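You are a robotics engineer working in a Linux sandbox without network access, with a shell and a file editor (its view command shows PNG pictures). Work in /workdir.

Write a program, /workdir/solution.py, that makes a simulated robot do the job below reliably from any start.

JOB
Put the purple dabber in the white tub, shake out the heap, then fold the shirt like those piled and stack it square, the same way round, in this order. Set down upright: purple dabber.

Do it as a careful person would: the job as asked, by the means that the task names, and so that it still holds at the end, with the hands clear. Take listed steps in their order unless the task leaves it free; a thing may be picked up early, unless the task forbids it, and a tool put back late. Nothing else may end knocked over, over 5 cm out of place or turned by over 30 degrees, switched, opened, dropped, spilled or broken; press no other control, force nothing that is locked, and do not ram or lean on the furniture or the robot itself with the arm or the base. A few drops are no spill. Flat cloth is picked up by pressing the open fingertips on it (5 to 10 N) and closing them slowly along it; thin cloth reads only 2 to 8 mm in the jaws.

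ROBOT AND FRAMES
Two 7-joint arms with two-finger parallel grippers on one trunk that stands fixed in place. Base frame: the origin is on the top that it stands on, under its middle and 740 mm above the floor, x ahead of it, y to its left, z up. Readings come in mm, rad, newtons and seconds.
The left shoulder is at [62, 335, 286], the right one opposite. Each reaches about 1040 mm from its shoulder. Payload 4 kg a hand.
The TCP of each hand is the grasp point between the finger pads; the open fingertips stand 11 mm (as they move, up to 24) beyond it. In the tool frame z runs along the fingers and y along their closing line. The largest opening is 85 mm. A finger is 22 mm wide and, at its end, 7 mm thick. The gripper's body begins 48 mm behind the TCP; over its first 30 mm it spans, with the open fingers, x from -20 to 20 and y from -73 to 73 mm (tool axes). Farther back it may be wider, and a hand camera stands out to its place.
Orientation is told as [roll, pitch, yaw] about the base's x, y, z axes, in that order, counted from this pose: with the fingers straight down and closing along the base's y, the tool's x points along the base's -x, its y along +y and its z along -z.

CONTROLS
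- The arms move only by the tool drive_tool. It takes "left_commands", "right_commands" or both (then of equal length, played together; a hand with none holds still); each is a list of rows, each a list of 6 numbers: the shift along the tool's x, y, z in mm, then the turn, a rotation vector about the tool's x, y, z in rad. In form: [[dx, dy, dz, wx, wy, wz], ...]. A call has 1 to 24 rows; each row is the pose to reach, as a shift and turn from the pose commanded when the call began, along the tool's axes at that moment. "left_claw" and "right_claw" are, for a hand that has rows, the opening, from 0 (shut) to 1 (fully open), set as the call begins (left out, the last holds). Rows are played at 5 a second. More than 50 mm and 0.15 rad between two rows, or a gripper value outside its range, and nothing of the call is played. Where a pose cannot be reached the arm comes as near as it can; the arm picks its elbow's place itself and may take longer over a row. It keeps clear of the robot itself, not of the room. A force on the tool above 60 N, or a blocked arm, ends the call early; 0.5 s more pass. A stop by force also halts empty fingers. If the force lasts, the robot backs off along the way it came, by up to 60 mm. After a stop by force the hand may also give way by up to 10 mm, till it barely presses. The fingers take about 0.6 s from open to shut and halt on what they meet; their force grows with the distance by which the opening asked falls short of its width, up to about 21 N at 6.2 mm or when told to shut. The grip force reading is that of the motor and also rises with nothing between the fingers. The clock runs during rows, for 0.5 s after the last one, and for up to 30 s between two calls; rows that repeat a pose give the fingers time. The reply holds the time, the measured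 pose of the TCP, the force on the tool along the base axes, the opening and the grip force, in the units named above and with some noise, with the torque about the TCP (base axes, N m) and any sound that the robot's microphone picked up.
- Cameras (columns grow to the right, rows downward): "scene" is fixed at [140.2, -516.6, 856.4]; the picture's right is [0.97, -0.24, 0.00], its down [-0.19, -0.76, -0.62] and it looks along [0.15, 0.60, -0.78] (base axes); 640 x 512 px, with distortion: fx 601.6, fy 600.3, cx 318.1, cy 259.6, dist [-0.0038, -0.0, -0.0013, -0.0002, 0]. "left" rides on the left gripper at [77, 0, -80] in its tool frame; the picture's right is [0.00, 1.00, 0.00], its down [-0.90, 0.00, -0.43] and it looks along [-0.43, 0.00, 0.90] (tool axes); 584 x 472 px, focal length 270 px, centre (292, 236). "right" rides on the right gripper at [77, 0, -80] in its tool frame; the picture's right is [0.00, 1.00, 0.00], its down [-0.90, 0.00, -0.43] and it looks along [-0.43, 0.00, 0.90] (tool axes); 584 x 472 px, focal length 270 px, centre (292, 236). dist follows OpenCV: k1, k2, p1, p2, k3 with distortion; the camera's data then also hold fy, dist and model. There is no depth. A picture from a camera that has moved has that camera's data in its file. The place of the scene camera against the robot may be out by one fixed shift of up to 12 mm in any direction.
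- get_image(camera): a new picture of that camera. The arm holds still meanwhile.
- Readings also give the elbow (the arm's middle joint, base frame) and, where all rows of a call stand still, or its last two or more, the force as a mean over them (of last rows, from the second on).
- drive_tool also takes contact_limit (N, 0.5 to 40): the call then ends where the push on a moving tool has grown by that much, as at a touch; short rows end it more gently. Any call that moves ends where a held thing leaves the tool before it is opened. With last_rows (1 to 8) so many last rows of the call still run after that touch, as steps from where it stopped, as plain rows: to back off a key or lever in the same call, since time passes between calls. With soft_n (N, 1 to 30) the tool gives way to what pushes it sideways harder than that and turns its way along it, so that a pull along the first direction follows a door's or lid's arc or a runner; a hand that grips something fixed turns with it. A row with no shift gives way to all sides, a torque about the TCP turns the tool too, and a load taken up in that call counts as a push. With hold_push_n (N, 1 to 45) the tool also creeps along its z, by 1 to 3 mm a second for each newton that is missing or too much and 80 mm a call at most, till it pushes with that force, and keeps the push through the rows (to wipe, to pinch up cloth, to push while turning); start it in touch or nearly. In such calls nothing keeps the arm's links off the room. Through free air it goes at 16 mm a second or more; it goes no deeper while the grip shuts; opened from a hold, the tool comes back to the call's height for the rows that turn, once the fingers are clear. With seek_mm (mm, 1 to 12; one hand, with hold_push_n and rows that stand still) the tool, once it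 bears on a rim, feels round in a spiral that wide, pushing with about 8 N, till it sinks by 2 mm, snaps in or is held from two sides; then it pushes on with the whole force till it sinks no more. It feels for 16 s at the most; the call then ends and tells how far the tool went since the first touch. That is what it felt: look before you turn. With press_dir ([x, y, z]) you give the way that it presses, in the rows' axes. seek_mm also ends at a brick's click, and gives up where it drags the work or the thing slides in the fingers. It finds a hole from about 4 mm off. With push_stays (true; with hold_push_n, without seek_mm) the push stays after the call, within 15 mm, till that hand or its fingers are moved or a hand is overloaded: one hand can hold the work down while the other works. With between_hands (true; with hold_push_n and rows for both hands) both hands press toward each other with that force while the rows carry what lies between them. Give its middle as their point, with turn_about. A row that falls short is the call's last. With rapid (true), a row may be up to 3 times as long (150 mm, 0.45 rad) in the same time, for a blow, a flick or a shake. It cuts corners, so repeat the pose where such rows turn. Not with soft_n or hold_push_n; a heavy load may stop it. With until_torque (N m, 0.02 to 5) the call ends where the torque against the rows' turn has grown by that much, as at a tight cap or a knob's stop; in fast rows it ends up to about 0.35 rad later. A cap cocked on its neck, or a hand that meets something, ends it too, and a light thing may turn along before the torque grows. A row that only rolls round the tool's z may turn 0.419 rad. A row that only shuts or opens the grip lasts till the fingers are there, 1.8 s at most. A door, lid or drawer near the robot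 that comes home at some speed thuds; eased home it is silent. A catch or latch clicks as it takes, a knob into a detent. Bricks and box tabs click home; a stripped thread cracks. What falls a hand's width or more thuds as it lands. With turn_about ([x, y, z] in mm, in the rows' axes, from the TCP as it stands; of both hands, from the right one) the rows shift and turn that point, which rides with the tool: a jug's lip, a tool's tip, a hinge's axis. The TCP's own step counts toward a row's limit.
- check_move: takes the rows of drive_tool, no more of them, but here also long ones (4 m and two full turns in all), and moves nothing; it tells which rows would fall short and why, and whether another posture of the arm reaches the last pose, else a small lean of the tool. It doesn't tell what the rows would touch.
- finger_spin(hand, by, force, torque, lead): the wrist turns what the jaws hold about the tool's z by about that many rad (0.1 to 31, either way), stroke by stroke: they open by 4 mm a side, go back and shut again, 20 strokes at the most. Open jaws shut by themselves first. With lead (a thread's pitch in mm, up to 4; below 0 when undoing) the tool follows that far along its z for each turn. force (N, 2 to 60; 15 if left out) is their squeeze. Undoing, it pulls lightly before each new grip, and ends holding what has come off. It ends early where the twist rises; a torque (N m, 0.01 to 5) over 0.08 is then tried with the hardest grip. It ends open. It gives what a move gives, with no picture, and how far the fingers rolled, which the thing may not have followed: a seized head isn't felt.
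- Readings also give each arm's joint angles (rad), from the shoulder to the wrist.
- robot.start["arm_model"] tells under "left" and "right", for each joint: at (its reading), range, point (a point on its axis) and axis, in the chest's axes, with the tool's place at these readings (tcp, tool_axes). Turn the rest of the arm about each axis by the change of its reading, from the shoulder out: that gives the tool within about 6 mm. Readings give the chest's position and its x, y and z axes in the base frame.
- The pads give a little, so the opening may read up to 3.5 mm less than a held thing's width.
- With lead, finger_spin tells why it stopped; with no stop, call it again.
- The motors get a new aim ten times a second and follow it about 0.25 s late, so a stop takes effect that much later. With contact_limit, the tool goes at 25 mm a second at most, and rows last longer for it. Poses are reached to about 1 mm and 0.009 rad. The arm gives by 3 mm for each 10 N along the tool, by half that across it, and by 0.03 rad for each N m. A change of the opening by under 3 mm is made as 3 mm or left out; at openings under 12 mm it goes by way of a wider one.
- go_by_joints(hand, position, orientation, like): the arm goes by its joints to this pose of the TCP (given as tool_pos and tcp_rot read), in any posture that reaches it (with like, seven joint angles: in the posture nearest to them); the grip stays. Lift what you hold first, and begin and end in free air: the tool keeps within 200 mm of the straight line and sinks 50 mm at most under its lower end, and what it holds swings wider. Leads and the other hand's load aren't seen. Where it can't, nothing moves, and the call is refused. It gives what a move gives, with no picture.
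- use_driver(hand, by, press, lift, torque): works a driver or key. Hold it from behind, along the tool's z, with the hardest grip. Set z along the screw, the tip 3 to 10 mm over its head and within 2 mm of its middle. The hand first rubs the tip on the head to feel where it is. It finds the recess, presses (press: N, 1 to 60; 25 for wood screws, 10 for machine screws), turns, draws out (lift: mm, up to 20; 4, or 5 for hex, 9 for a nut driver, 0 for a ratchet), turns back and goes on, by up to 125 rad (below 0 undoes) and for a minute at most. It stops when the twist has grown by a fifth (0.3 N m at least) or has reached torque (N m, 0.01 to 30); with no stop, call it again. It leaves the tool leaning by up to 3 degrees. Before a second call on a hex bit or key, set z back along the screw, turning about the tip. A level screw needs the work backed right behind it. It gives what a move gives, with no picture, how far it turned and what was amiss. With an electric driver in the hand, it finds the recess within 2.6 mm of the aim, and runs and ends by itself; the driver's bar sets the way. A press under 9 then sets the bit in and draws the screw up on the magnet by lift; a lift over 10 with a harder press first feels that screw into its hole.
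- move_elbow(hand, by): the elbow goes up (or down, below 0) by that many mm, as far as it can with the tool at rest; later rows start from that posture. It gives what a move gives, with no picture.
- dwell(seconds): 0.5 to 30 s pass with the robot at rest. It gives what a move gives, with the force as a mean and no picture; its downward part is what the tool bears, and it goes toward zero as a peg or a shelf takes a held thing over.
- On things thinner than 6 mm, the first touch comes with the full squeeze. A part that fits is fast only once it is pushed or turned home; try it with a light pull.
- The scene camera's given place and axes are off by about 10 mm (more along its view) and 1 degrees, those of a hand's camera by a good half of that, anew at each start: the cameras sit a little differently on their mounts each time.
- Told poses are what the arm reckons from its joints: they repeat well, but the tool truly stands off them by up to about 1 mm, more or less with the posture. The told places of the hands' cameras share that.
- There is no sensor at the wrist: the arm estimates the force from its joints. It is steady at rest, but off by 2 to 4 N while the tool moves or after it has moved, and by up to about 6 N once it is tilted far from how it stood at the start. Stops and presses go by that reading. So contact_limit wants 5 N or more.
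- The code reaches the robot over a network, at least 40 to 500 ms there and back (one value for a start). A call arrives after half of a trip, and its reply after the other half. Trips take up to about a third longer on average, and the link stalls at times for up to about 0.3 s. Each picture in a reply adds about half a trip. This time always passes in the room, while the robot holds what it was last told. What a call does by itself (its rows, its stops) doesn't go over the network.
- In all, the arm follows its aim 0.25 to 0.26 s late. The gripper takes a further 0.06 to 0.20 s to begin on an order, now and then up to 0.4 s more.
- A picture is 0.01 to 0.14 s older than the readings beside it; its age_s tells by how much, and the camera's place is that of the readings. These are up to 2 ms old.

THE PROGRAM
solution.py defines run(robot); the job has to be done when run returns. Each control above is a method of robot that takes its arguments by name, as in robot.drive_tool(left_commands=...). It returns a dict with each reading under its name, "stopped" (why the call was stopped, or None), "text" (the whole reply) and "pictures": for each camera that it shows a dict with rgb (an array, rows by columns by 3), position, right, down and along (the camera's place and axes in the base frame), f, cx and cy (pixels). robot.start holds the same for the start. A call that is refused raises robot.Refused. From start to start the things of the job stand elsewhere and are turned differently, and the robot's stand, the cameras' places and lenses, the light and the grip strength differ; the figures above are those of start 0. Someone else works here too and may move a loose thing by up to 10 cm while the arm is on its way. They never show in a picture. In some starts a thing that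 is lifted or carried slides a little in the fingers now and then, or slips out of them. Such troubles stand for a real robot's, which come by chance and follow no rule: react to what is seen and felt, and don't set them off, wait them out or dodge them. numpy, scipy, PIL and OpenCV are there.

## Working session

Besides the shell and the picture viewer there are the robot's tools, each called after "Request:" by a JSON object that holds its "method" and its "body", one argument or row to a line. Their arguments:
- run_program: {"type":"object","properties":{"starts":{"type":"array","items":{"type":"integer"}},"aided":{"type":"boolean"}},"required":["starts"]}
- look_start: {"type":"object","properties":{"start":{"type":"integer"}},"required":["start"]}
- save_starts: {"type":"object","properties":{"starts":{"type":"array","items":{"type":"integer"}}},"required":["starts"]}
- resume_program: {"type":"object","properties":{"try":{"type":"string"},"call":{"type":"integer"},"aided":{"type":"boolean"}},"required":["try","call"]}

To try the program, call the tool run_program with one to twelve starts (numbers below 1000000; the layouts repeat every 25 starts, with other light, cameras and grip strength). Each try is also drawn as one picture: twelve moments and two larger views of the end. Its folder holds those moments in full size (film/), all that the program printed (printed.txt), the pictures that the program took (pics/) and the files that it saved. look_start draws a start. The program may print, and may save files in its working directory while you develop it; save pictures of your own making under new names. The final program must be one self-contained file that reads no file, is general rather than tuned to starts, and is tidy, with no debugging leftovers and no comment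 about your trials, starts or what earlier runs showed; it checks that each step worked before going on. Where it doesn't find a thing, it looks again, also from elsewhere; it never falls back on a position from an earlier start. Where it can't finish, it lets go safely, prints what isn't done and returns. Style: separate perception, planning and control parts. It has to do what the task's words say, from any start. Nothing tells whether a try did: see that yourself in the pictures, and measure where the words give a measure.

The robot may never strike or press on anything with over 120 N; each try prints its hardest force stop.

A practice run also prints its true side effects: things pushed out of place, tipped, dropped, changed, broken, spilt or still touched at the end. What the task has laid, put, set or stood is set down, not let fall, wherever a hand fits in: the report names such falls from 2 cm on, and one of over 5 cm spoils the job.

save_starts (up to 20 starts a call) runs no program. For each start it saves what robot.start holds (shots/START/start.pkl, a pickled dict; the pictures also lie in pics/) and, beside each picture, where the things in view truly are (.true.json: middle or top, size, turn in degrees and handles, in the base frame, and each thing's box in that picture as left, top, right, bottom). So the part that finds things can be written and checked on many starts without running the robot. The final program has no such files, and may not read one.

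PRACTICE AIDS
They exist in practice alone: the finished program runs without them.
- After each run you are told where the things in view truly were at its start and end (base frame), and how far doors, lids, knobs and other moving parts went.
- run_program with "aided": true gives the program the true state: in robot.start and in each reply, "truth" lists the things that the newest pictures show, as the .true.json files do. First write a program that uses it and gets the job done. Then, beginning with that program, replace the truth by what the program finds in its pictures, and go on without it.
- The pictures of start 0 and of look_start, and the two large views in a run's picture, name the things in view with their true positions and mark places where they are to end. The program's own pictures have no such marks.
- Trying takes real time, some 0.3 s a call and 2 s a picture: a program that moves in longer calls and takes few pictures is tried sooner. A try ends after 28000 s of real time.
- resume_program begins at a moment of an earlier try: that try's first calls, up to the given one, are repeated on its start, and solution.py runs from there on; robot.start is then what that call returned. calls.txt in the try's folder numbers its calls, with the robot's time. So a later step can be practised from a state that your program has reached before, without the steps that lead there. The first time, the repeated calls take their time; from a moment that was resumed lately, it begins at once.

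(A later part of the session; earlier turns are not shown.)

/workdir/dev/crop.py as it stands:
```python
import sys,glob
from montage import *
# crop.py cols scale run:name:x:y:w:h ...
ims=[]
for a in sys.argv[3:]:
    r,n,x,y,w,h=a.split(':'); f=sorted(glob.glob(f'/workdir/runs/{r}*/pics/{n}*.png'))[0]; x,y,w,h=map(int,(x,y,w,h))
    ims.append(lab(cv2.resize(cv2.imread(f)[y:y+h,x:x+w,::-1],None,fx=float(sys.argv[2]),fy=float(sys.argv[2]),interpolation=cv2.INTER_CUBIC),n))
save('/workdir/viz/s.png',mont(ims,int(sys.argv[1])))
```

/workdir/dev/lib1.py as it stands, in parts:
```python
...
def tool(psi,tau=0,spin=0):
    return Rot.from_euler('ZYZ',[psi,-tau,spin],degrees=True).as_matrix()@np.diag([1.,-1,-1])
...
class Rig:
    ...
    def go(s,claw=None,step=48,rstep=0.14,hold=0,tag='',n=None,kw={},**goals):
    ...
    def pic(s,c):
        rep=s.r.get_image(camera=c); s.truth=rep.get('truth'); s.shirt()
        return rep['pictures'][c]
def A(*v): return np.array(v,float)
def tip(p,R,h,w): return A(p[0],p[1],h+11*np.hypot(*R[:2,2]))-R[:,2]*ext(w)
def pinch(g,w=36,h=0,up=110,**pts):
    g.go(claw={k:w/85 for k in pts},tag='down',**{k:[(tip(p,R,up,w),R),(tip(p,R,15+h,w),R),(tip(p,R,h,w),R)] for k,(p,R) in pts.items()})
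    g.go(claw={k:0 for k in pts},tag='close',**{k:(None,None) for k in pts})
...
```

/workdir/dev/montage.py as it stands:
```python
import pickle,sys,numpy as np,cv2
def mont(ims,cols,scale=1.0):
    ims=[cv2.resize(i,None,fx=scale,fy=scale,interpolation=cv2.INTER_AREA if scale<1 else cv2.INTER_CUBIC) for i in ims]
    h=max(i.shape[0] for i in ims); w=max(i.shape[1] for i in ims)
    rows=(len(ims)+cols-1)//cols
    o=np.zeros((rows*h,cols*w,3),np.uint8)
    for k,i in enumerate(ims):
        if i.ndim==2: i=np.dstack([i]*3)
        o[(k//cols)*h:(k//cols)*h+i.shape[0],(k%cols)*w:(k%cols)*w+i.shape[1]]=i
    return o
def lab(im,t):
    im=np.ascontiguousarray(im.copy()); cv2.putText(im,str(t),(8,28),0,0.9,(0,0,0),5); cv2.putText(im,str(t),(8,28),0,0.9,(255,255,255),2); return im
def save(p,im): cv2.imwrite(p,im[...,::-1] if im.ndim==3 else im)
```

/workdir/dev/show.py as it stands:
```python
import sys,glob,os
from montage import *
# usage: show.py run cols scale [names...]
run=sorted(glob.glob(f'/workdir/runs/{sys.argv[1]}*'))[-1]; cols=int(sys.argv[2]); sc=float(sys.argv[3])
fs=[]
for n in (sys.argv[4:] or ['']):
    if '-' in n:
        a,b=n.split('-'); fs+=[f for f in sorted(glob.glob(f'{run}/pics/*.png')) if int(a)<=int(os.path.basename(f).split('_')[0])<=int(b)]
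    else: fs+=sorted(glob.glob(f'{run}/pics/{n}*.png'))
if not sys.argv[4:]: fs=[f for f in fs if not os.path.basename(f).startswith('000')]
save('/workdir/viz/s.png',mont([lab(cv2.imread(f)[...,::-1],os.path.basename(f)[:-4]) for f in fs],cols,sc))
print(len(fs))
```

View /workdir/viz/s.png

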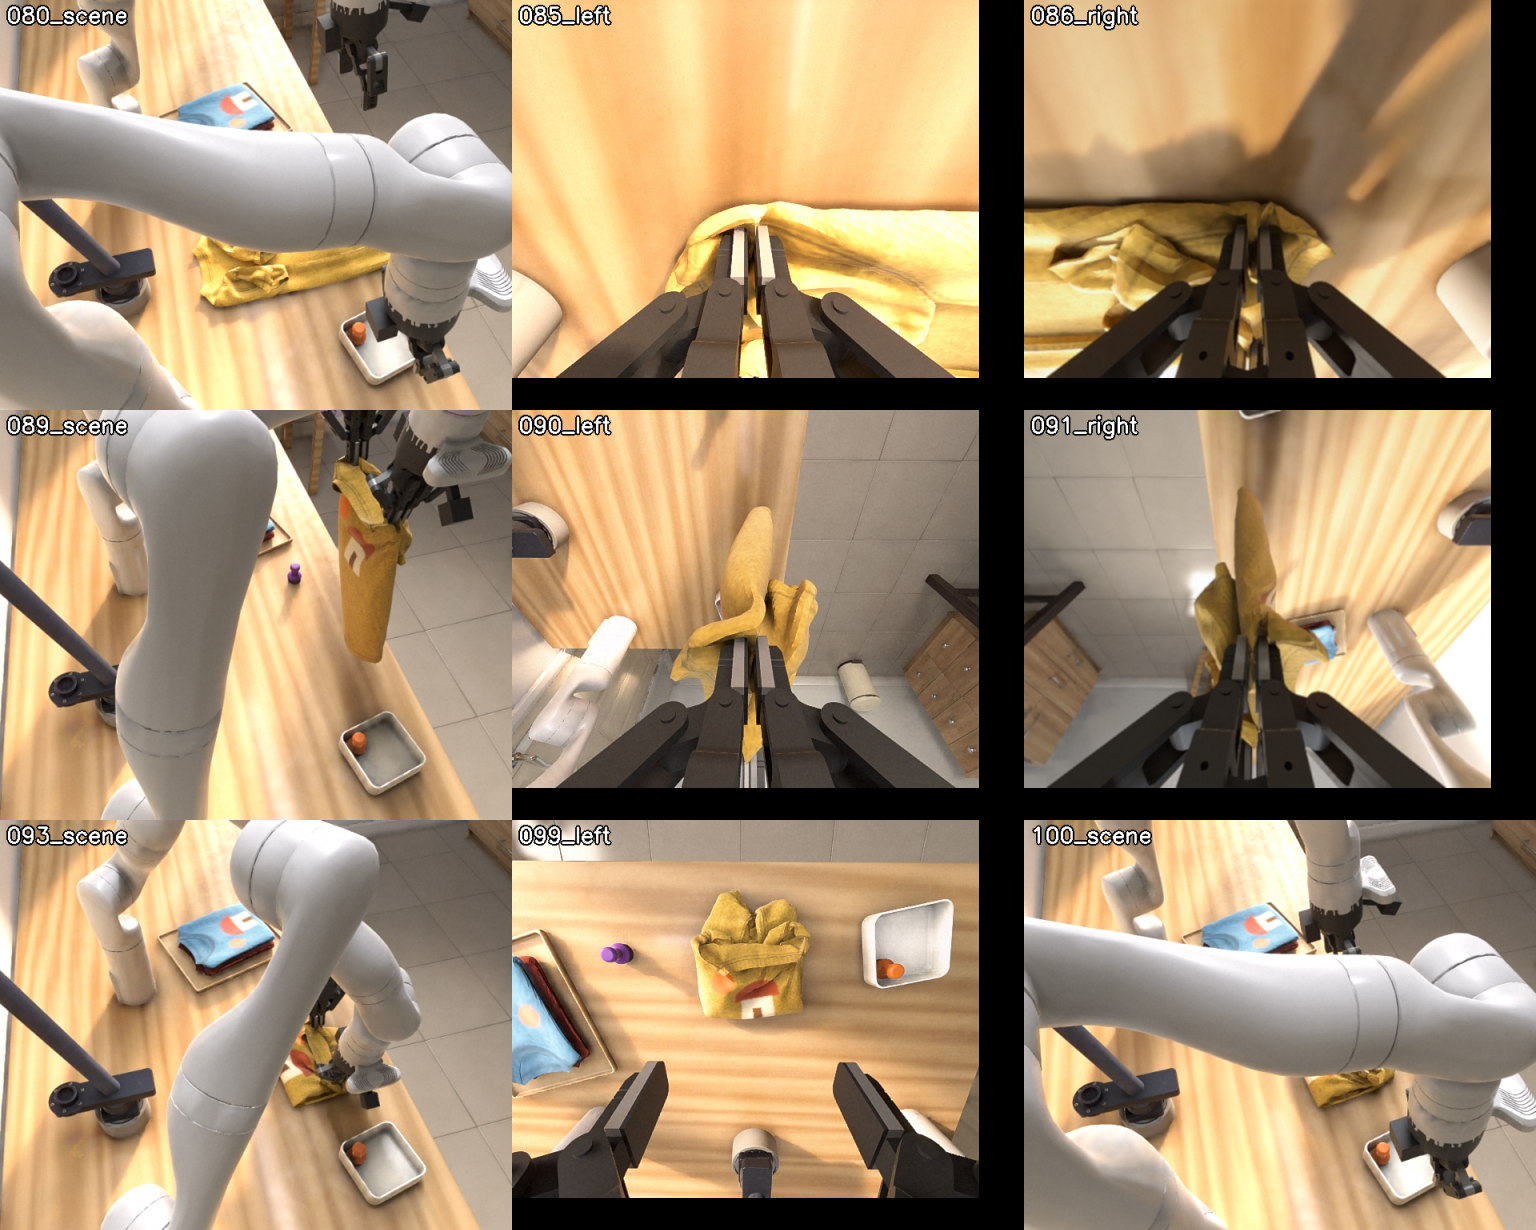

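```bash
cd /workdir && cut -c1-330 runs/008_start0/log.txt | grep -v "^\[" ; python3 dev/show.py 008 3 0.8
```

```text
   truth {'centre': [318, 19, 305], 'corners': [[353, 211, 185], [299, 189, 174], [251, -140, 186], [317, -148, 197]], 'top_z': 522, 'own_corners': [[349, 167, 487], [345, -114, 490], [305, -150, 190], [344, 205, 173]], 'lies_open': 0.21, 'neck': [308, 4, 117]}
   truth {'centre': [326, 20, 303], 'corners': [[376, 187, 182], [305, 186, 161], [261, -135, 167], [329, -144, 269]], 'top_z': 519, 'own_corners': [[350, 166, 487], [345, -114, 489], [324, -133, 182], [365, 185, 171]], 'lies_open': 0.17, 'neck': [328, 8, 113]}
   truth {'centre': [351, 22, 6], 'corners': [[544, -122, 8], [546, 179, 2], [210, 192, 16], [211, -154, 14]], 'top_z': 34, 'own_corners': [[546, 179, 2], [544, -122, 8], [285, -149, 1], [263, 204, 1]], 'lies_open': 0.87, 'neck': [156, 10, 2]}
   truth {'centre': [351, 20, 5], 'corners': [[565, -132, 6], [552, 177, 2], [212, 193, 15], [210, -155, 12]], 'top_z': 34, 'own_corners': [[552, 177, 2], [565, -132, 6], [285, -149, 1], [265, 204, 1]], 'lies_open': 0.88, 'neck': [157, 10, 2]}
   truth {'centre': [351, 20, 5], 'corners': [[565, -132, 6], [552, 177, 2], [212, 193, 15], [210, -155, 12]], 'top_z': 34, 'own_corners': [[552, 177, 2], [565, -132, 6], [285, -149, 1], [265, 204, 1]], 'lies_open': 0.88, 'neck': [157, 10, 2]}
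6
```

View /workdir/viz/s.png

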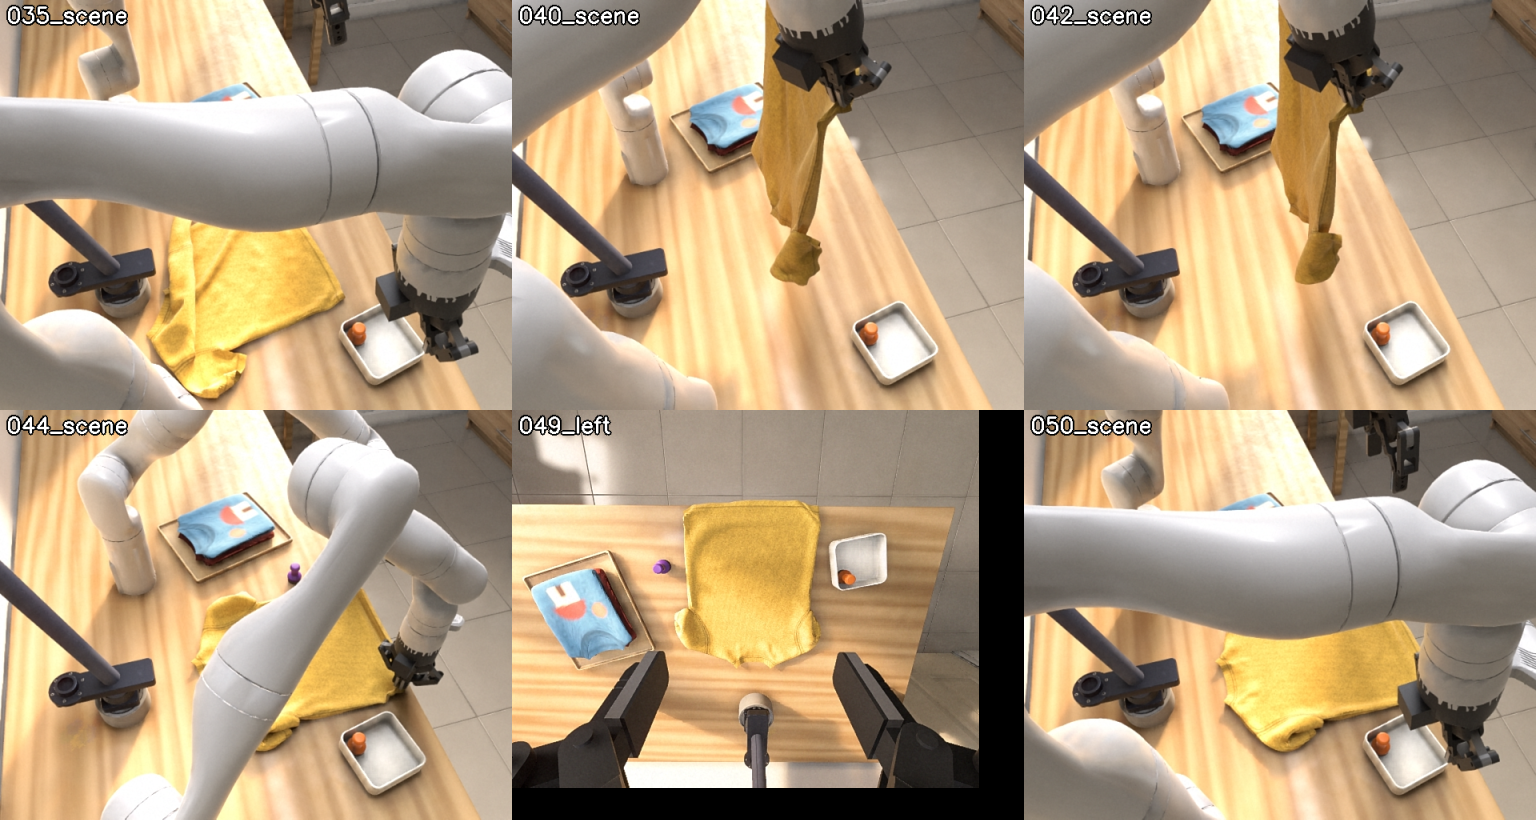

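```bash
cd /workdir && cat > dev/e11.py <<'EOF'
def lean(R,ax,deg): return Rot.from_rotvec(A(*ax)*np.radians(deg)).as_matrix()@R
def run(robot):
    g=Rig(robot)
    g.go(left=(A(450,130,200),tool(45,0)),right=(A(450,-100,200),tool(-45,0)),claw={'left':.5,'right':.5})
    yl,yr=90,-52
    Rl,Rr=tool(90,-14),tool(-90,-14)
    pinch(g,w=36,h=0,left=(A(535,yl,0),Rl),right=(A(535,yr,0),Rr))
    def both(pts,**k):
        f=lambda R,y:[(tip(A(x,y,0),lean(R,(0,1,0),t),z,0),lean(R,(0,1,0),t)) for x,z,t in pts]
        return g.go(left=f(Rl,yl),right=f(Rr,yr),**k)
    ts=np.linspace(0,np.pi,9)[1:]
    pts=[(535+(200-535)*(1-np.cos(t))/2,125*np.sin(t)+30*(1-np.cos(t))/2,25*(1-np.cos(t))/2) for t in ts]
    both(pts,tag='half')
    g.pic('left')
    g.go(claw={'left':.45,'right':.45},left=(None,None),right=(None,None),tag='open')
    both([(185,60,25),(200,130,0)],tag='up')
    g.go(left=(A(380,120,280),tool(30,0)),right=(A(380,-200,280),tool(-30,0)),claw={'left':1})
    g.pic('left'); g.pic('scene')
EOF
cat dev/lib1.py dev/e11.py > solution.py
```

```text
(no output)
```

Request:
{"method": "resume_program", "body": {
  "try": "010_start0",
  "call": 58,
  "aided": true
}}

```text
start 0: the program ran to its end; ended at 125 s after 10 calls; force stops 0; side effects: none; picture: runs/014_start0/film.png
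truly, at the start (base frame, mm): purple dabber middle [426.0, 232.0, 25.0], turned 113.0 degrees; dabber tub top [441.0, -231.0, 4.0], turned 102.0 degrees; yellow painting shirt middle [246.0, -223.0, 32.0], its own corners (two of the hem, then the upper outer ends) [[242.0, -174.0, 1.0], [267.0, -235.0, 1.0], [298.0, -294.0, 1.0], [184.0, -185.0, 1.0]], the middle of its top edge [270.0, -257.0, 34.0], 19% lying open; white tub middle [441.0, -231.0, 20.0], turned 102.0 degrees; orange dabber middle [405.0, -207.0, 29.0], turned 102.0 degrees
truly, at the end (base frame, mm): purple dabber middle [426.0, 232.0, 25.0], turned 113.0 degrees; dabber tub top [441.0, -231.0, 4.0], turned 102.0 degrees; yellow painting shirt middle [264.0, 14.0, 14.0], its own corners (two of the hem, then the upper outer ends) [[186.0, 92.0, 31.0], [210.0, -28.0, 39.0], [286.0, -43.0, 26.0], [286.0, 7.0, 14.0]], the middle of its top edge [172.0, 6.0, 2.0], 25% lying open; orange dabber middle [405.0, -207.0, 29.0], turned 102.0 degrees; white tub middle [441.0, -231.0, 20.0], turned 102.0 degrees; folded blue painting shirt middle [300.0, 433.0, 35.0], turned 107.0 degrees; folded red painting shirt middle [294.0, 428.0, 14.0], turned 106.0 degrees; shirt tray middle [298.0, 430.0, 7.0], turned 107.0 degrees
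```

```bash
cd /workdir; cut -c1-300 runs/014_start0/log.txt; tail -5 runs/014_start0/calls.txt;  python3 dev/show.py 014 2 1
```

```text
[] t=104.9 (3s) L(449.8 129.5 199.9) w42.4 F(0.1 0.7 0.2) R(449.3 -101.2 200.0) w42.8 F(-1.0 1.6 1.1) 
[down] t=107.3 (9s) L(536.5 94.9 28.0) w36.8 F(-0.4 -1.6 7.7) R(535.1 -57.7 28.3) w36.4 F(-6.2 1.5 9.1) 
[close] t=113.0 (53s) L(537.1 94.6 29.1) w5.2 F(-1.5 -1.2 8.9) R(536.8 -58.4 29.5) w4.1 F(-2.2 0.0 7.9) 
[half] t=117.7 (95s) L(209.8 95.7 56.8) w4.8 F(0.4 0.4 0.3) R(209.0 -57.7 56.0) w3.6 F(-3.3 1.0 1.8) 
   truth {'centre': [263, 14, 15], 'corners': [[344, -84, 14], [345, 110, 17], [190, 116, 28], [179, -77, 14]], 'top_z': 56, 'own_corners': [[201, 99, 32], [221, -37, 35], [280, -44, 26], [283, 8, 16]], 'lies_open': 0.25, 'neck': [170, 7, 2]}
[open] t=119.2 (107s) L(209.8 95.7 56.9) w38.8 F(0.1 0.6 0.5) R(209.1 -57.7 56.1) w38.8 F(-3.6 1.1 1.8) 
[up] t=121.9 (121s) L(199.9 95.9 155.9) w38.8 F(-1.6 -0.2 -0.5) R(198.9 -57.5 156.2) w38.8 F(-2.0 0.7 1.4) 
[] t=124.2 (124s) L(380.7 119.9 280.0) w85.3 F(-1.3 0.5 0.9) R(379.4 -200.6 279.9) w38.8 F(-3.9 2.1 -0.2) 
   truth {'centre': [264, 14, 14], 'corners': [[348, -83, 12], [346, 112, 15], [165, 111, 24], [185, -80, 12]], 'top_z': 49, 'own_corners': [[186, 92, 31], [210, -28, 39], [286, -43, 26], [286, 7, 14]], 'lies_open': 0.25, 'neck': [172, 6, 2]}
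   truth {'centre': [264, 14, 14], 'corners': [[348, -83, 12], [346, 112, 15], [165, 111, 24], [185, -80, 12]], 'top_z': 49, 'own_corners': [[186, 92, 31], [210, -28, 39], [286, -43, 26], [286, 7, 14]], 'lies_open': 0.25, 'neck': [172, 6, 2]}
64 119.2 s drive_tool
65 121.9 s drive_tool
66 124.2 s drive_tool
67 124.4 s get_image
68 124.6 s get_image
4
```

View /workdir/viz/s.png

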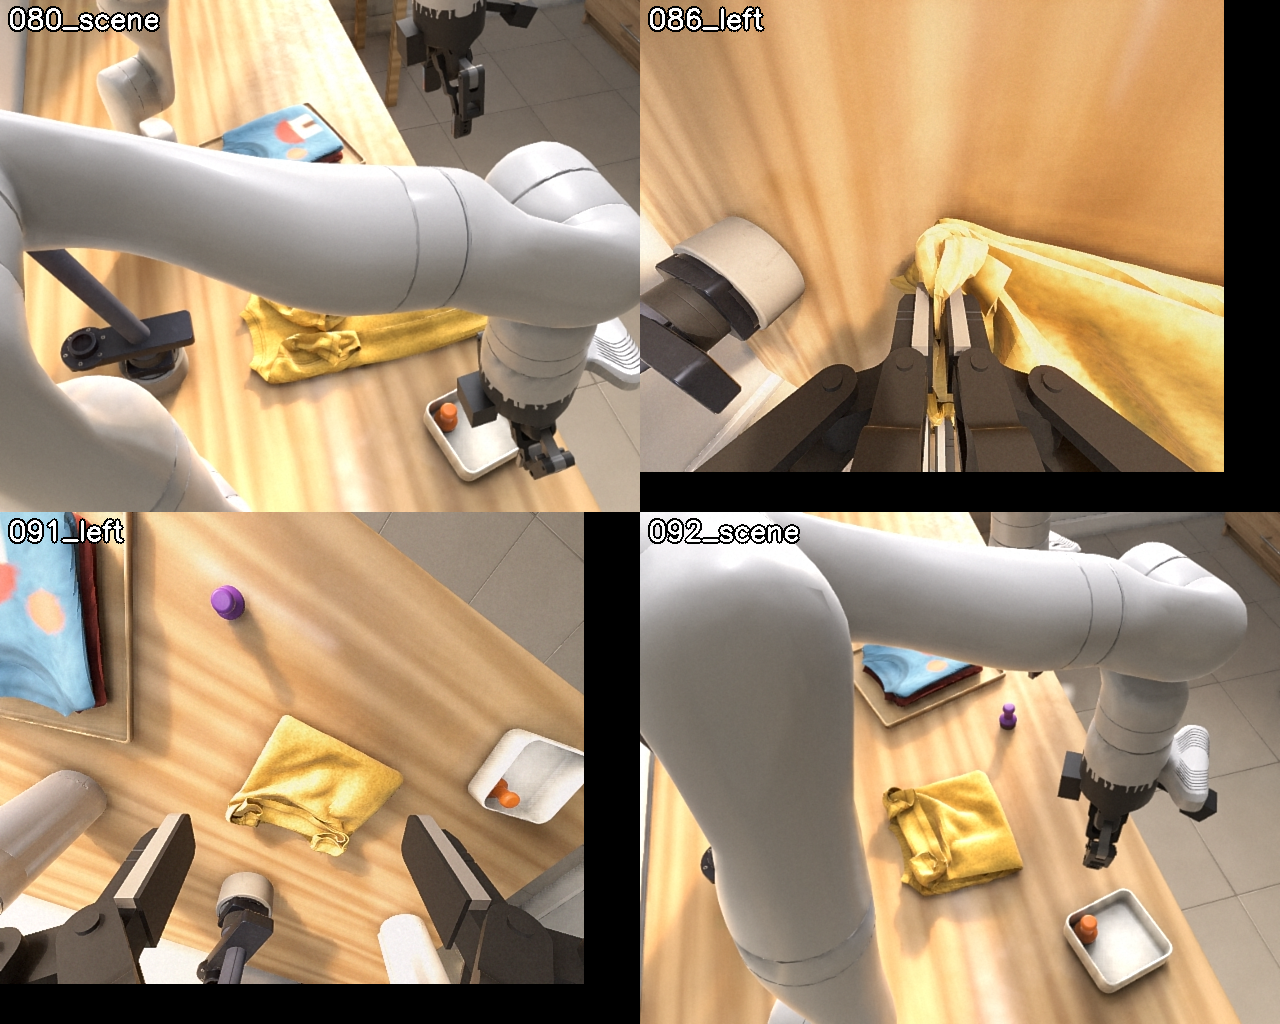

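```bash
cd /workdir && cat > dev/e12.py <<'EOF'
def lean(R,ax,deg): return Rot.from_rotvec(A(*ax)*np.radians(deg)).as_matrix()@R
def run(robot):
    g=Rig(robot)
    g.go(left=(A(350,130,200),tool(60,0)),right=(A(350,-120,200),tool(-60,0)),claw={'left':.5,'right':.5})
    yl,yr=88,-60
    Rl,Rr=tool(90,-14),tool(-90,-14)
    t0=10
    pinch(g,w=40,h=3,left=(A(332,yl,0),lean(Rl,(0,1,0),t0)),right=(A(332,yr,0),lean(Rr,(0,1,0),t0)))
    g.pic('left')
    def both(pts,**k):
        f=lambda R,y:[(tip(A(x,y,0),lean(R,(0,1,0),t),z,0),lean(R,(0,1,0),t)) for x,z,t in pts]
        return g.go(left=f(Rl,yl),right=f(Rr,yr),**k)
    if both([(320,80,10),(270,170,10),(230,225,5),(260,270,0),(440,270,0)],tag='lift',hold=2)['stopped']: return
    g.pic('scene'); g.pic('left'); g.pic('right')
    both([(470,215,0),(430,190,10),(340,130,20),(280,65,30),(250,20,30)],tag='lay',step=35)
    g.pic('left'); g.pic('scene')
    g.go(claw={'left':.55,'right':.55},left=(None,None),right=(None,None),tag='open')
    both([(240,40,30),(230,130,10)],tag='up')
    g.go(left=(A(340,20,260),tool(0,0)),right=(A(380,-300,280),tool(-30,0)),claw={'left':1})
    g.pic('left'); g.pic('scene')
EOF
cat dev/lib1.py dev/e12.py > solution.py
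```

```text
(no output)
```

Request:
{"method": "resume_program", "body": {
  "try": "014_start0",
  "call": 66,
  "aided": true
}}

```text
start 0: the program ran to its end; ended at 147 s after 16 calls; force stops 0; side effects: none; picture: runs/015_start0/film.png
truly, at the start (base frame, mm): purple dabber middle [426.0, 232.0, 25.0], turned 113.0 degrees; dabber tub top [441.0, -231.0, 4.0], turned 102.0 degrees; yellow painting shirt middle [246.0, -223.0, 32.0], its own corners (two of the hem, then the upper outer ends) [[242.0, -174.0, 1.0], [267.0, -235.0, 1.0], [298.0, -294.0, 1.0], [184.0, -185.0, 1.0]], the middle of its top edge [270.0, -257.0, 34.0], 19% lying open; white tub middle [441.0, -231.0, 20.0], turned 102.0 degrees; orange dabber middle [405.0, -207.0, 29.0], turned 102.0 degrees
truly, at the end (base frame, mm): purple dabber middle [426.0, 232.0, 25.0], turned 113.0 degrees; dabber tub top [441.0, -231.0, 4.0], turned 102.0 degrees; yellow painting shirt middle [295.0, 15.0, 15.0], its own corners (two of the hem, then the upper outer ends) [[417.0, 93.0, 8.0], [379.0, -36.0, 1.0], [275.0, -43.0, 9.0], [284.0, -5.0, 17.0]], the middle of its top edge [401.0, 14.0, 10.0], 26% lying open; orange dabber middle [405.0, -207.0, 29.0], turned 102.0 degrees; white tub middle [441.0, -231.0, 20.0], turned 102.0 degrees
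```

```bash
cd /workdir; cut -c1-300 runs/015_start0/log.txt; python3 dev/show.py 015 3 0.8
```

```text
[] t=126.4 (2s) L(349.5 129.6 199.6) w42.4 F(-0.2 -0.4 1.9) R(349.9 -120.2 200.2) w42.8 F(-2.3 0.8 1.6) 
[down] t=128.7 (8s) L(336.1 92.8 28.1) w40.0 F(1.0 0.6 7.2) R(335.4 -65.6 28.5) w40.5 F(-0.6 2.1 6.3) 
[close] t=130.8 (31s) L(335.1 92.8 30.8) w9.7 F(-1.4 2.0 13.0) R(335.8 -65.8 30.6) w9.2 F(-2.8 1.3 10.4) 
   truth {'centre': [271, 15, 12], 'corners': [[336, -81, 4], [338, 115, 17], [175, 116, 23], [188, -78, 14]], 'top_z': 52, 'own_corners': [[193, 95, 30], [216, -27, 41], [295, -44, 15], [289, 5, 11]], 'lies_open': 0.24, 'neck': [179, 9, 2]}
[lift] t=135.2 (144s) L(439.5 93.8 296.0) w7.1 F(-2.3 -3.5 -0.1) R(439.5 -65.5 295.9) w8.0 F(-2.7 3.0 0.6) 
   truth {'centre': [439, 16, 202], 'corners': [[448, 111, 263], [411, 108, 99], [408, -66, 89], [448, -77, 204]], 'top_z': 300, 'own_corners': [[442, 88, 74], [445, -34, 84], [428, -42, 228], [448, -1, 218]], 'lies_open': 08, 'neck': [465, 16, 104]}
   truth {'centre': [433, 16, 202], 'corners': [[455, -69, 250], [443, 117, 283], [397, 110, 103], [384, -70, 95]], 'top_z': 300, 'own_corners': [[423, 87, 74], [416, -35, 83], [424, -42, 228], [442, -1, 217]], 'lies_open': 09, 'neck': [449, 15, 102]}
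   truth {'centre': [434, 15, 202], 'corners': [[455, -69, 250], [443, 117, 282], [398, 109, 102], [389, -69, 93]], 'top_z': 300, 'own_corners': [[425, 87, 73], [422, -35, 83], [425, -42, 228], [443, -1, 217]], 'lies_open': 09, 'neck': [451, 15, 102]}
[lay] t=139.1 (206s) L(261.6 93.5 46.4) w7.1 F(-0.2 0.0 2.8) R(261.0 -67.1 46.7) w8.0 F(-3.6 -0.3 2.6) 
   truth {'centre': [296, 16, 17], 'corners': [[396, -59, 22], [413, 115, 7], [235, 113, 11], [239, -80, 17]], 'top_z': 51, 'own_corners': [[409, 97, 9], [378, -35, 4], [269, -43, 7], [281, -6, 15]], 'lies_open': 0.23, 'neck': [393, 18, 12]}
   truth {'centre': [296, 16, 17], 'corners': [[396, -59, 22], [413, 115, 7], [235, 113, 11], [239, -80, 17]], 'top_z': 51, 'own_corners': [[409, 97, 9], [378, -35, 4], [269, -43, 7], [281, -6, 15]], 'lies_open': 0.23, 'neck': [393, 18, 12]}
[open] t=140.9 (229s) L(261.4 93.3 46.4) w47.2 F(-1.4 0.8 1.9) R(260.8 -66.9 46.3) w46.8 F(-2.6 -0.6 4.4) 
[up] t=142.6 (238s) L(234.0 93.5 155.9) w47.2 F(1.1 0.5 1.2) R(233.7 -66.1 156.8) w46.8 F(-2.0 1.3 1.5) 
[] t=146.4 (241s) L(339.9 19.7 259.9) w85.3 F(-0.7 -0.2 1.4) R(380.1 -299.0 281.0) w46.8 F(-3.9 2.6 2.7) 
   truth {'centre': [295, 15, 15], 'corners': [[399, -60, 16], [419, 112, 5], [221, 110, 31], [215, -83, 22]], 'top_z': 42, 'own_corners': [[417, 93, 8], [379, -36, 1], [275, -43, 9], [284, -5, 17]], 'lies_open': 0.26, 'neck': [401, 14, 10]}
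   truth {'centre': [295, 15, 15], 'corners': [[399, -60, 16], [419, 112, 5], [221, 110, 31], [215, -83, 22]], 'top_z': 42, 'own_corners': [[417, 93, 8], [379, -36, 1], [275, -43, 9], [284, -5, 17]], 'lies_open': 0.26, 'neck': [401, 14, 10]}
8
```

View /workdir/viz/s.png

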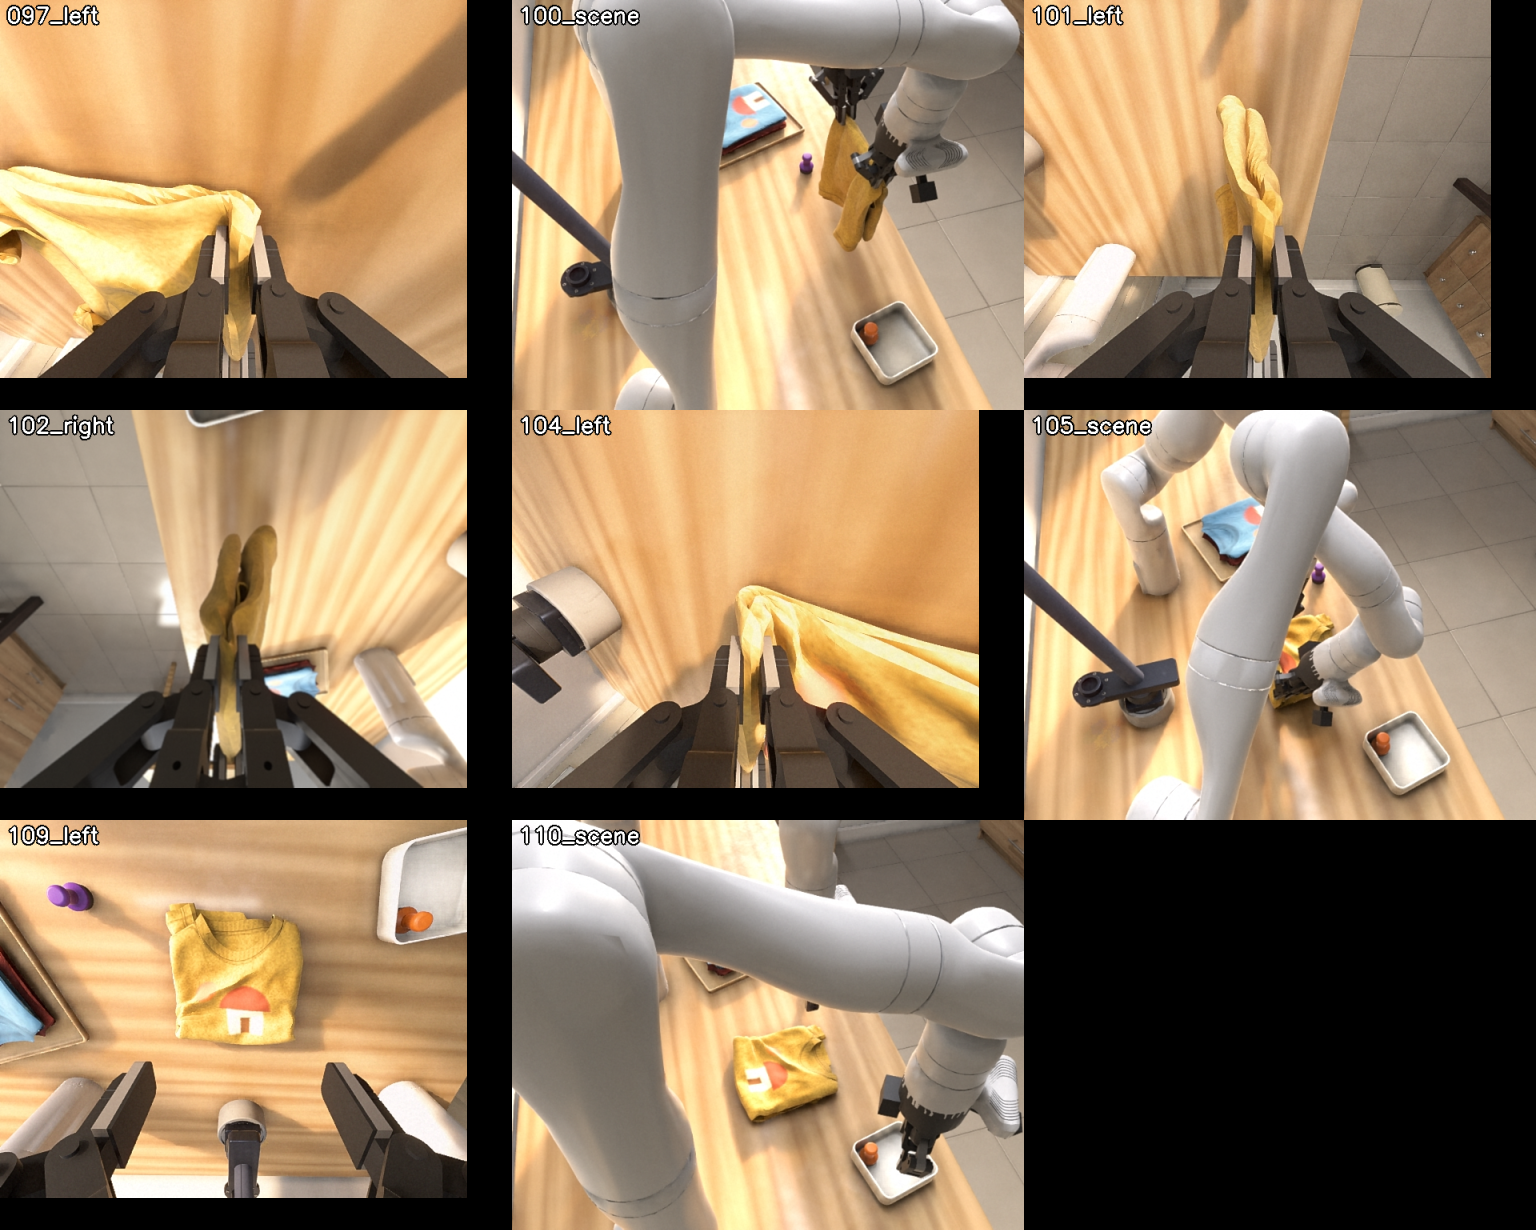

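```bash
cd /workdir && python3 dev/crop.py 3 3 015:109:170:90:230:210 013:061:100:130:230:210 013:062:250:130:230:210 013:065:100:130:230:210 013:066:250:130:230:210 012:086:60:220:230:210; cut -c1-300 runs/013_start0/log.txt; cat dev/e10.py; grep truth runs/007_start0/log.txt | cut -c1-300
```

```text
[down] t=75.5 (8s) L(204.1 156.8 27.1) w30.8 F(-2.1 0.4 14.0) R(201.3 -126.1 26.3) w30.0 F(-3.8 1.6 9.4) 
[close] t=76.8 (18s) L(205.2 155.9 27.0) w3.2 F(0.9 -0.4 11.7) R(202.1 -125.0 26.9) w3.6 F(-2.7 1.9 9.5) 
[lift] t=78.5 (46s) L(291.6 142.5 215.1) w3.2 F(-0.3 -0.1 -1.1) R(289.5 -111.5 214.8) w3.2 F(-1.4 -0.2 0.2) 
   truth {'centre': [379, 18, 77], 'corners': [[564, -131, 7], [552, 177, 2], [272, 162, 115], [282, -140, 110]], 'top_z': 202, 'own_corners': [[552, 177, 2], [564, -131, 7], [276, -134, 109], [266, 156, 116]], 'lies_open': 0.66, 'neck': [248, 6, 134]}
   truth {'centre': [379, 17, 77], 'corners': [[564, -131, 7], [552, 177, 2], [274, 148, 111], [285, -137, 109]], 'top_z': 202, 'own_corners': [[552, 177, 2], [564, -131, 7], [279, -131, 109], [274, 148, 111]], 'lies_open': 0.65, 'neck': [247, 6, 136]}
   truth {'centre': [379, 18, 77], 'corners': [[564, -131, 7], [552, 177, 2], [268, 153, 115], [281, -134, 109]], 'top_z': 202, 'own_corners': [[552, 177, 2], [564, -131, 7], [281, -134, 109], [268, 153, 115]], 'lies_open': 0.66, 'neck': [247, 6, 136]}
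[shake] t=82.3 (101s) L(291.8 142.1 216.0) w2.8 F(1.0 0.2 2.5) R(289.5 -111.7 215.0) w3.2 F(-2.5 0.9 2.6) 
   truth {'centre': [376, 17, 75], 'corners': [[560, -131, 7], [552, 177, 2], [272, 149, 113], [282, -133, 108]], 'top_z': 202, 'own_corners': [[552, 177, 2], [560, -131, 7], [282, -133, 108], [272, 149, 113]], 'lies_open': 0.64, 'neck': [250, 7, 131]}
   truth {'centre': [376, 17, 75], 'corners': [[560, -131, 7], [552, 177, 2], [271, 150, 113], [281, -133, 108]], 'top_z': 202, 'own_corners': [[552, 177, 2], [560, -131, 7], [281, -133, 108], [271, 150, 113]], 'lies_open': 0.64, 'neck': [250, 7, 131]}
   truth {'centre': [376, 17, 75], 'corners': [[560, -131, 7], [552, 177, 2], [271, 149, 113], [281, -133, 108]], 'top_z': 202, 'own_corners': [[552, 177, 2], [560, -131, 7], [281, -133, 108], [271, 149, 113]], 'lies_open': 0.64, 'neck': [250, 7, 131]}
[lay] t=85.5 (137s) L(192.5 91.8 36.2) w2.8 F(0.5 0.6 5.9) R(188.8 -62.0 35.9) w3.2 F(-2.5 1.8 3.4) 
   truth {'centre': [337, 17, 7], 'corners': [[557, -132, 7], [553, 179, 3], [196, 131, 9], [212, -130, 19]], 'top_z': 33, 'own_corners': [[553, 179, 3], [557, -132, 7], [223, -132, 3], [218, 139, 6]], 'lies_open': 0.76, 'neck': [162, 10, 2]}
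   truth {'centre': [337, 17, 7], 'corners': [[557, -132, 7], [553, 179, 3], [196, 131, 9], [212, -130, 19]], 'top_z': 33, 'own_corners': [[553, 179, 3], [557, -132, 7], [223, -132, 2], [218, 139, 6]], 'lies_open': 0.76, 'neck': [162, 10, 2]}
[spread] t=87.5 (162s) L(172.2 144.3 34.3) w2.8 F(0.7 -2.5 1.9) R(168.9 -114.8 34.3) w3.2 F(-1.8 0.8 2.7) 
[open] t=88.8 (171s) L(172.2 144.4 34.0) w45.2 F(-0.1 -1.6 1.7) R(168.9 -114.7 34.1) w44.8 F(-1.9 0.7 2.3) 
[up] t=90.0 (175s) L(172.0 144.5 143.9) w45.2 F(-0.8 -0.3 -1.5) R(169.3 -115.8 144.0) w44.8 F(-1.7 2.7 1.0) 
[look] t=92.7 (177s) L(441.2 30.4 399.6) w85.3 F(-0.6 1.3 1.1) R(379.5 -331.4 300.0) w44.8 F(-3.0 -0.5 1.3) 
   truth {'centre': [326, 12, 5], 'corners': [[549, -133, 7], [543, 178, 2], [184, 191, 12], [202, -171, 6]], 'top_z': 31, 'own_corners': [[543, 178, 2], [549, -133, 7], [222, -160, 1], [207, 185, 6]], 'lies_open': 0.9, 'neck': [140, -11, 2]}
   truth {'centre': [326, 12, 5], 'corners': [[549, -133, 7], [543, 178, 2], [184, 191, 12], [202, -171, 6]], 'top_z': 31, 'own_corners': [[543, 178, 2], [549, -133, 7], [222, -160, 1], [207, 185, 6]], 'lies_open': 0.9, 'neck': [140, -11, 2]}
def run(robot):
    g=Rig(robot)
    Rl,Rr=tool(-15,0),tool(15,0); yl,yr=160,-128
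    Rl=ease('left',tip(A(205,yl,0),Rl,0,40),Rl); Rr=ease('right',tip(A(205,yr,0),Rr,0,40),Rr)
    pinch(g,w=30,h=0,left=(A(203,yl,0),Rl),right=(A(202,yr,0),Rr))
    def both(pts,**k): return g.go(left=[(tip(A(x,yl-d,0),Rl,z,0),Rl) for x,z,d in pts],right=[(tip(A(x,yr+d,0),Rr,z,0),Rr) for x,z,d in pts],**k)
    if both([(225,90,15),(290,190,15)],tag='lift')['stopped']: return
    g.pic('scene'); g.pic('left'); g.pic('right')
    both([(290,130,15),(290,220,15),(290,130,15),(290,220,15),(290,190,15),(290,190,15)],step=140,rstep=.4,kw={'rapid':True},tag='shake')
    g.pic('scene'); g.pic('left'); g.pic('right')
    both([(240,120,15),(205,60,40),(190,10,65)],tag='lay',step=35)
    g.pic('left'); g.pic('right')
    both([(170,8,12)],tag='spread',step=20)
    letgo(g,w=45); look(g); g.pic('scene')
   truth {'centre': [409, 16, 348], 'corners': [[425, -159, 447], [424, 216, 440], [400, 215, 469], [390, -185, 458]], 'top_z': 478, 'own_corners': [[388, 183, 174], [400, -101, 132], [408, -169, 451], [413, 208, 426]], 'lies_open': 0.18, 'neck': [408, -33, 427]}
   truth {'centre': [411, 16, 361], 'corners': [[425, -174, 448], [422, 229, 438], [401, 229, 469], [390, -200, 457]], 'top_z': 490, 'own_corners': [[400, 182, 179], [401, -99, 139], [407, -184, 451], [412, 218, 425]], 'lies_open': 0.17, 'neck': [398, -29, 460]}
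   truth {'centre': [410, 17, 366], 'corners': [[420, -191, 446], [424, 242, 434], [400, 241, 469], [389, -210, 466]], 'top_z': 478, 'own_corners': [[406, 181, 184], [411, -98, 147], [408, -195, 451], [418, 232, 424]], 'lies_open': 0.18, 'neck': [365, -12, 403]}
   truth {'centre': [410, 17, 371], 'corners': [[420, -199, 447], [424, 249, 434], [400, 250, 469], [388, -218, 463]], 'top_z': 478, 'own_corners': [[406, 179, 190], [406, -97, 155], [408, -204, 451], [418, 238, 425]], 'lies_open': 0.18, 'neck': [368, -13, 413]}
   truth {'centre': [411, 17, 367], 'corners': [[420, -194, 446], [424, 245, 433], [400, 244, 469], [389, -212, 463]], 'top_z': 479, 'own_corners': [[406, 183, 186], [409, -99, 149], [408, -198, 451], [418, 234, 425]], 'lies_open': 0.17, 'neck': [370, -13, 405]}
   truth {'centre': [204, 10, 10], 'corners': [[389, 170, 2], [124, 255, 19], [121, -222, 32], [404, -129, 11]], 'top_z': 41, 'own_corners': [[385, 175, 11], [404, -129, 11], [133, -216, 17], [145, 244, 1]], 'lies_open': 0.71, 'neck': [90, -15, 4]}
   truth {'centre': [198, -20, 7], 'corners': [[416, -125, 12], [362, 176, 11], [135, 184, 6], [113, -240, 9]], 'top_z': 36, 'own_corners': [[362, 176, 11], [416, -125, 12], [147, -238, 6], [136, 170, 1]], 'lies_open': 0.75, 'neck': [63, -51, 2]}
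   truth {'centre': [198, -20, 7], 'corners': [[416, -125, 12], [362, 176, 11], [135, 184, 6], [113, -240, 9]], 'top_z': 36, 'own_corners': [[362, 176, 11], [416, -125, 12], [147, -238, 6], [136, 170, 1]], 'lies_open': 0.75, 'neck': [63, -51, 2]}
```

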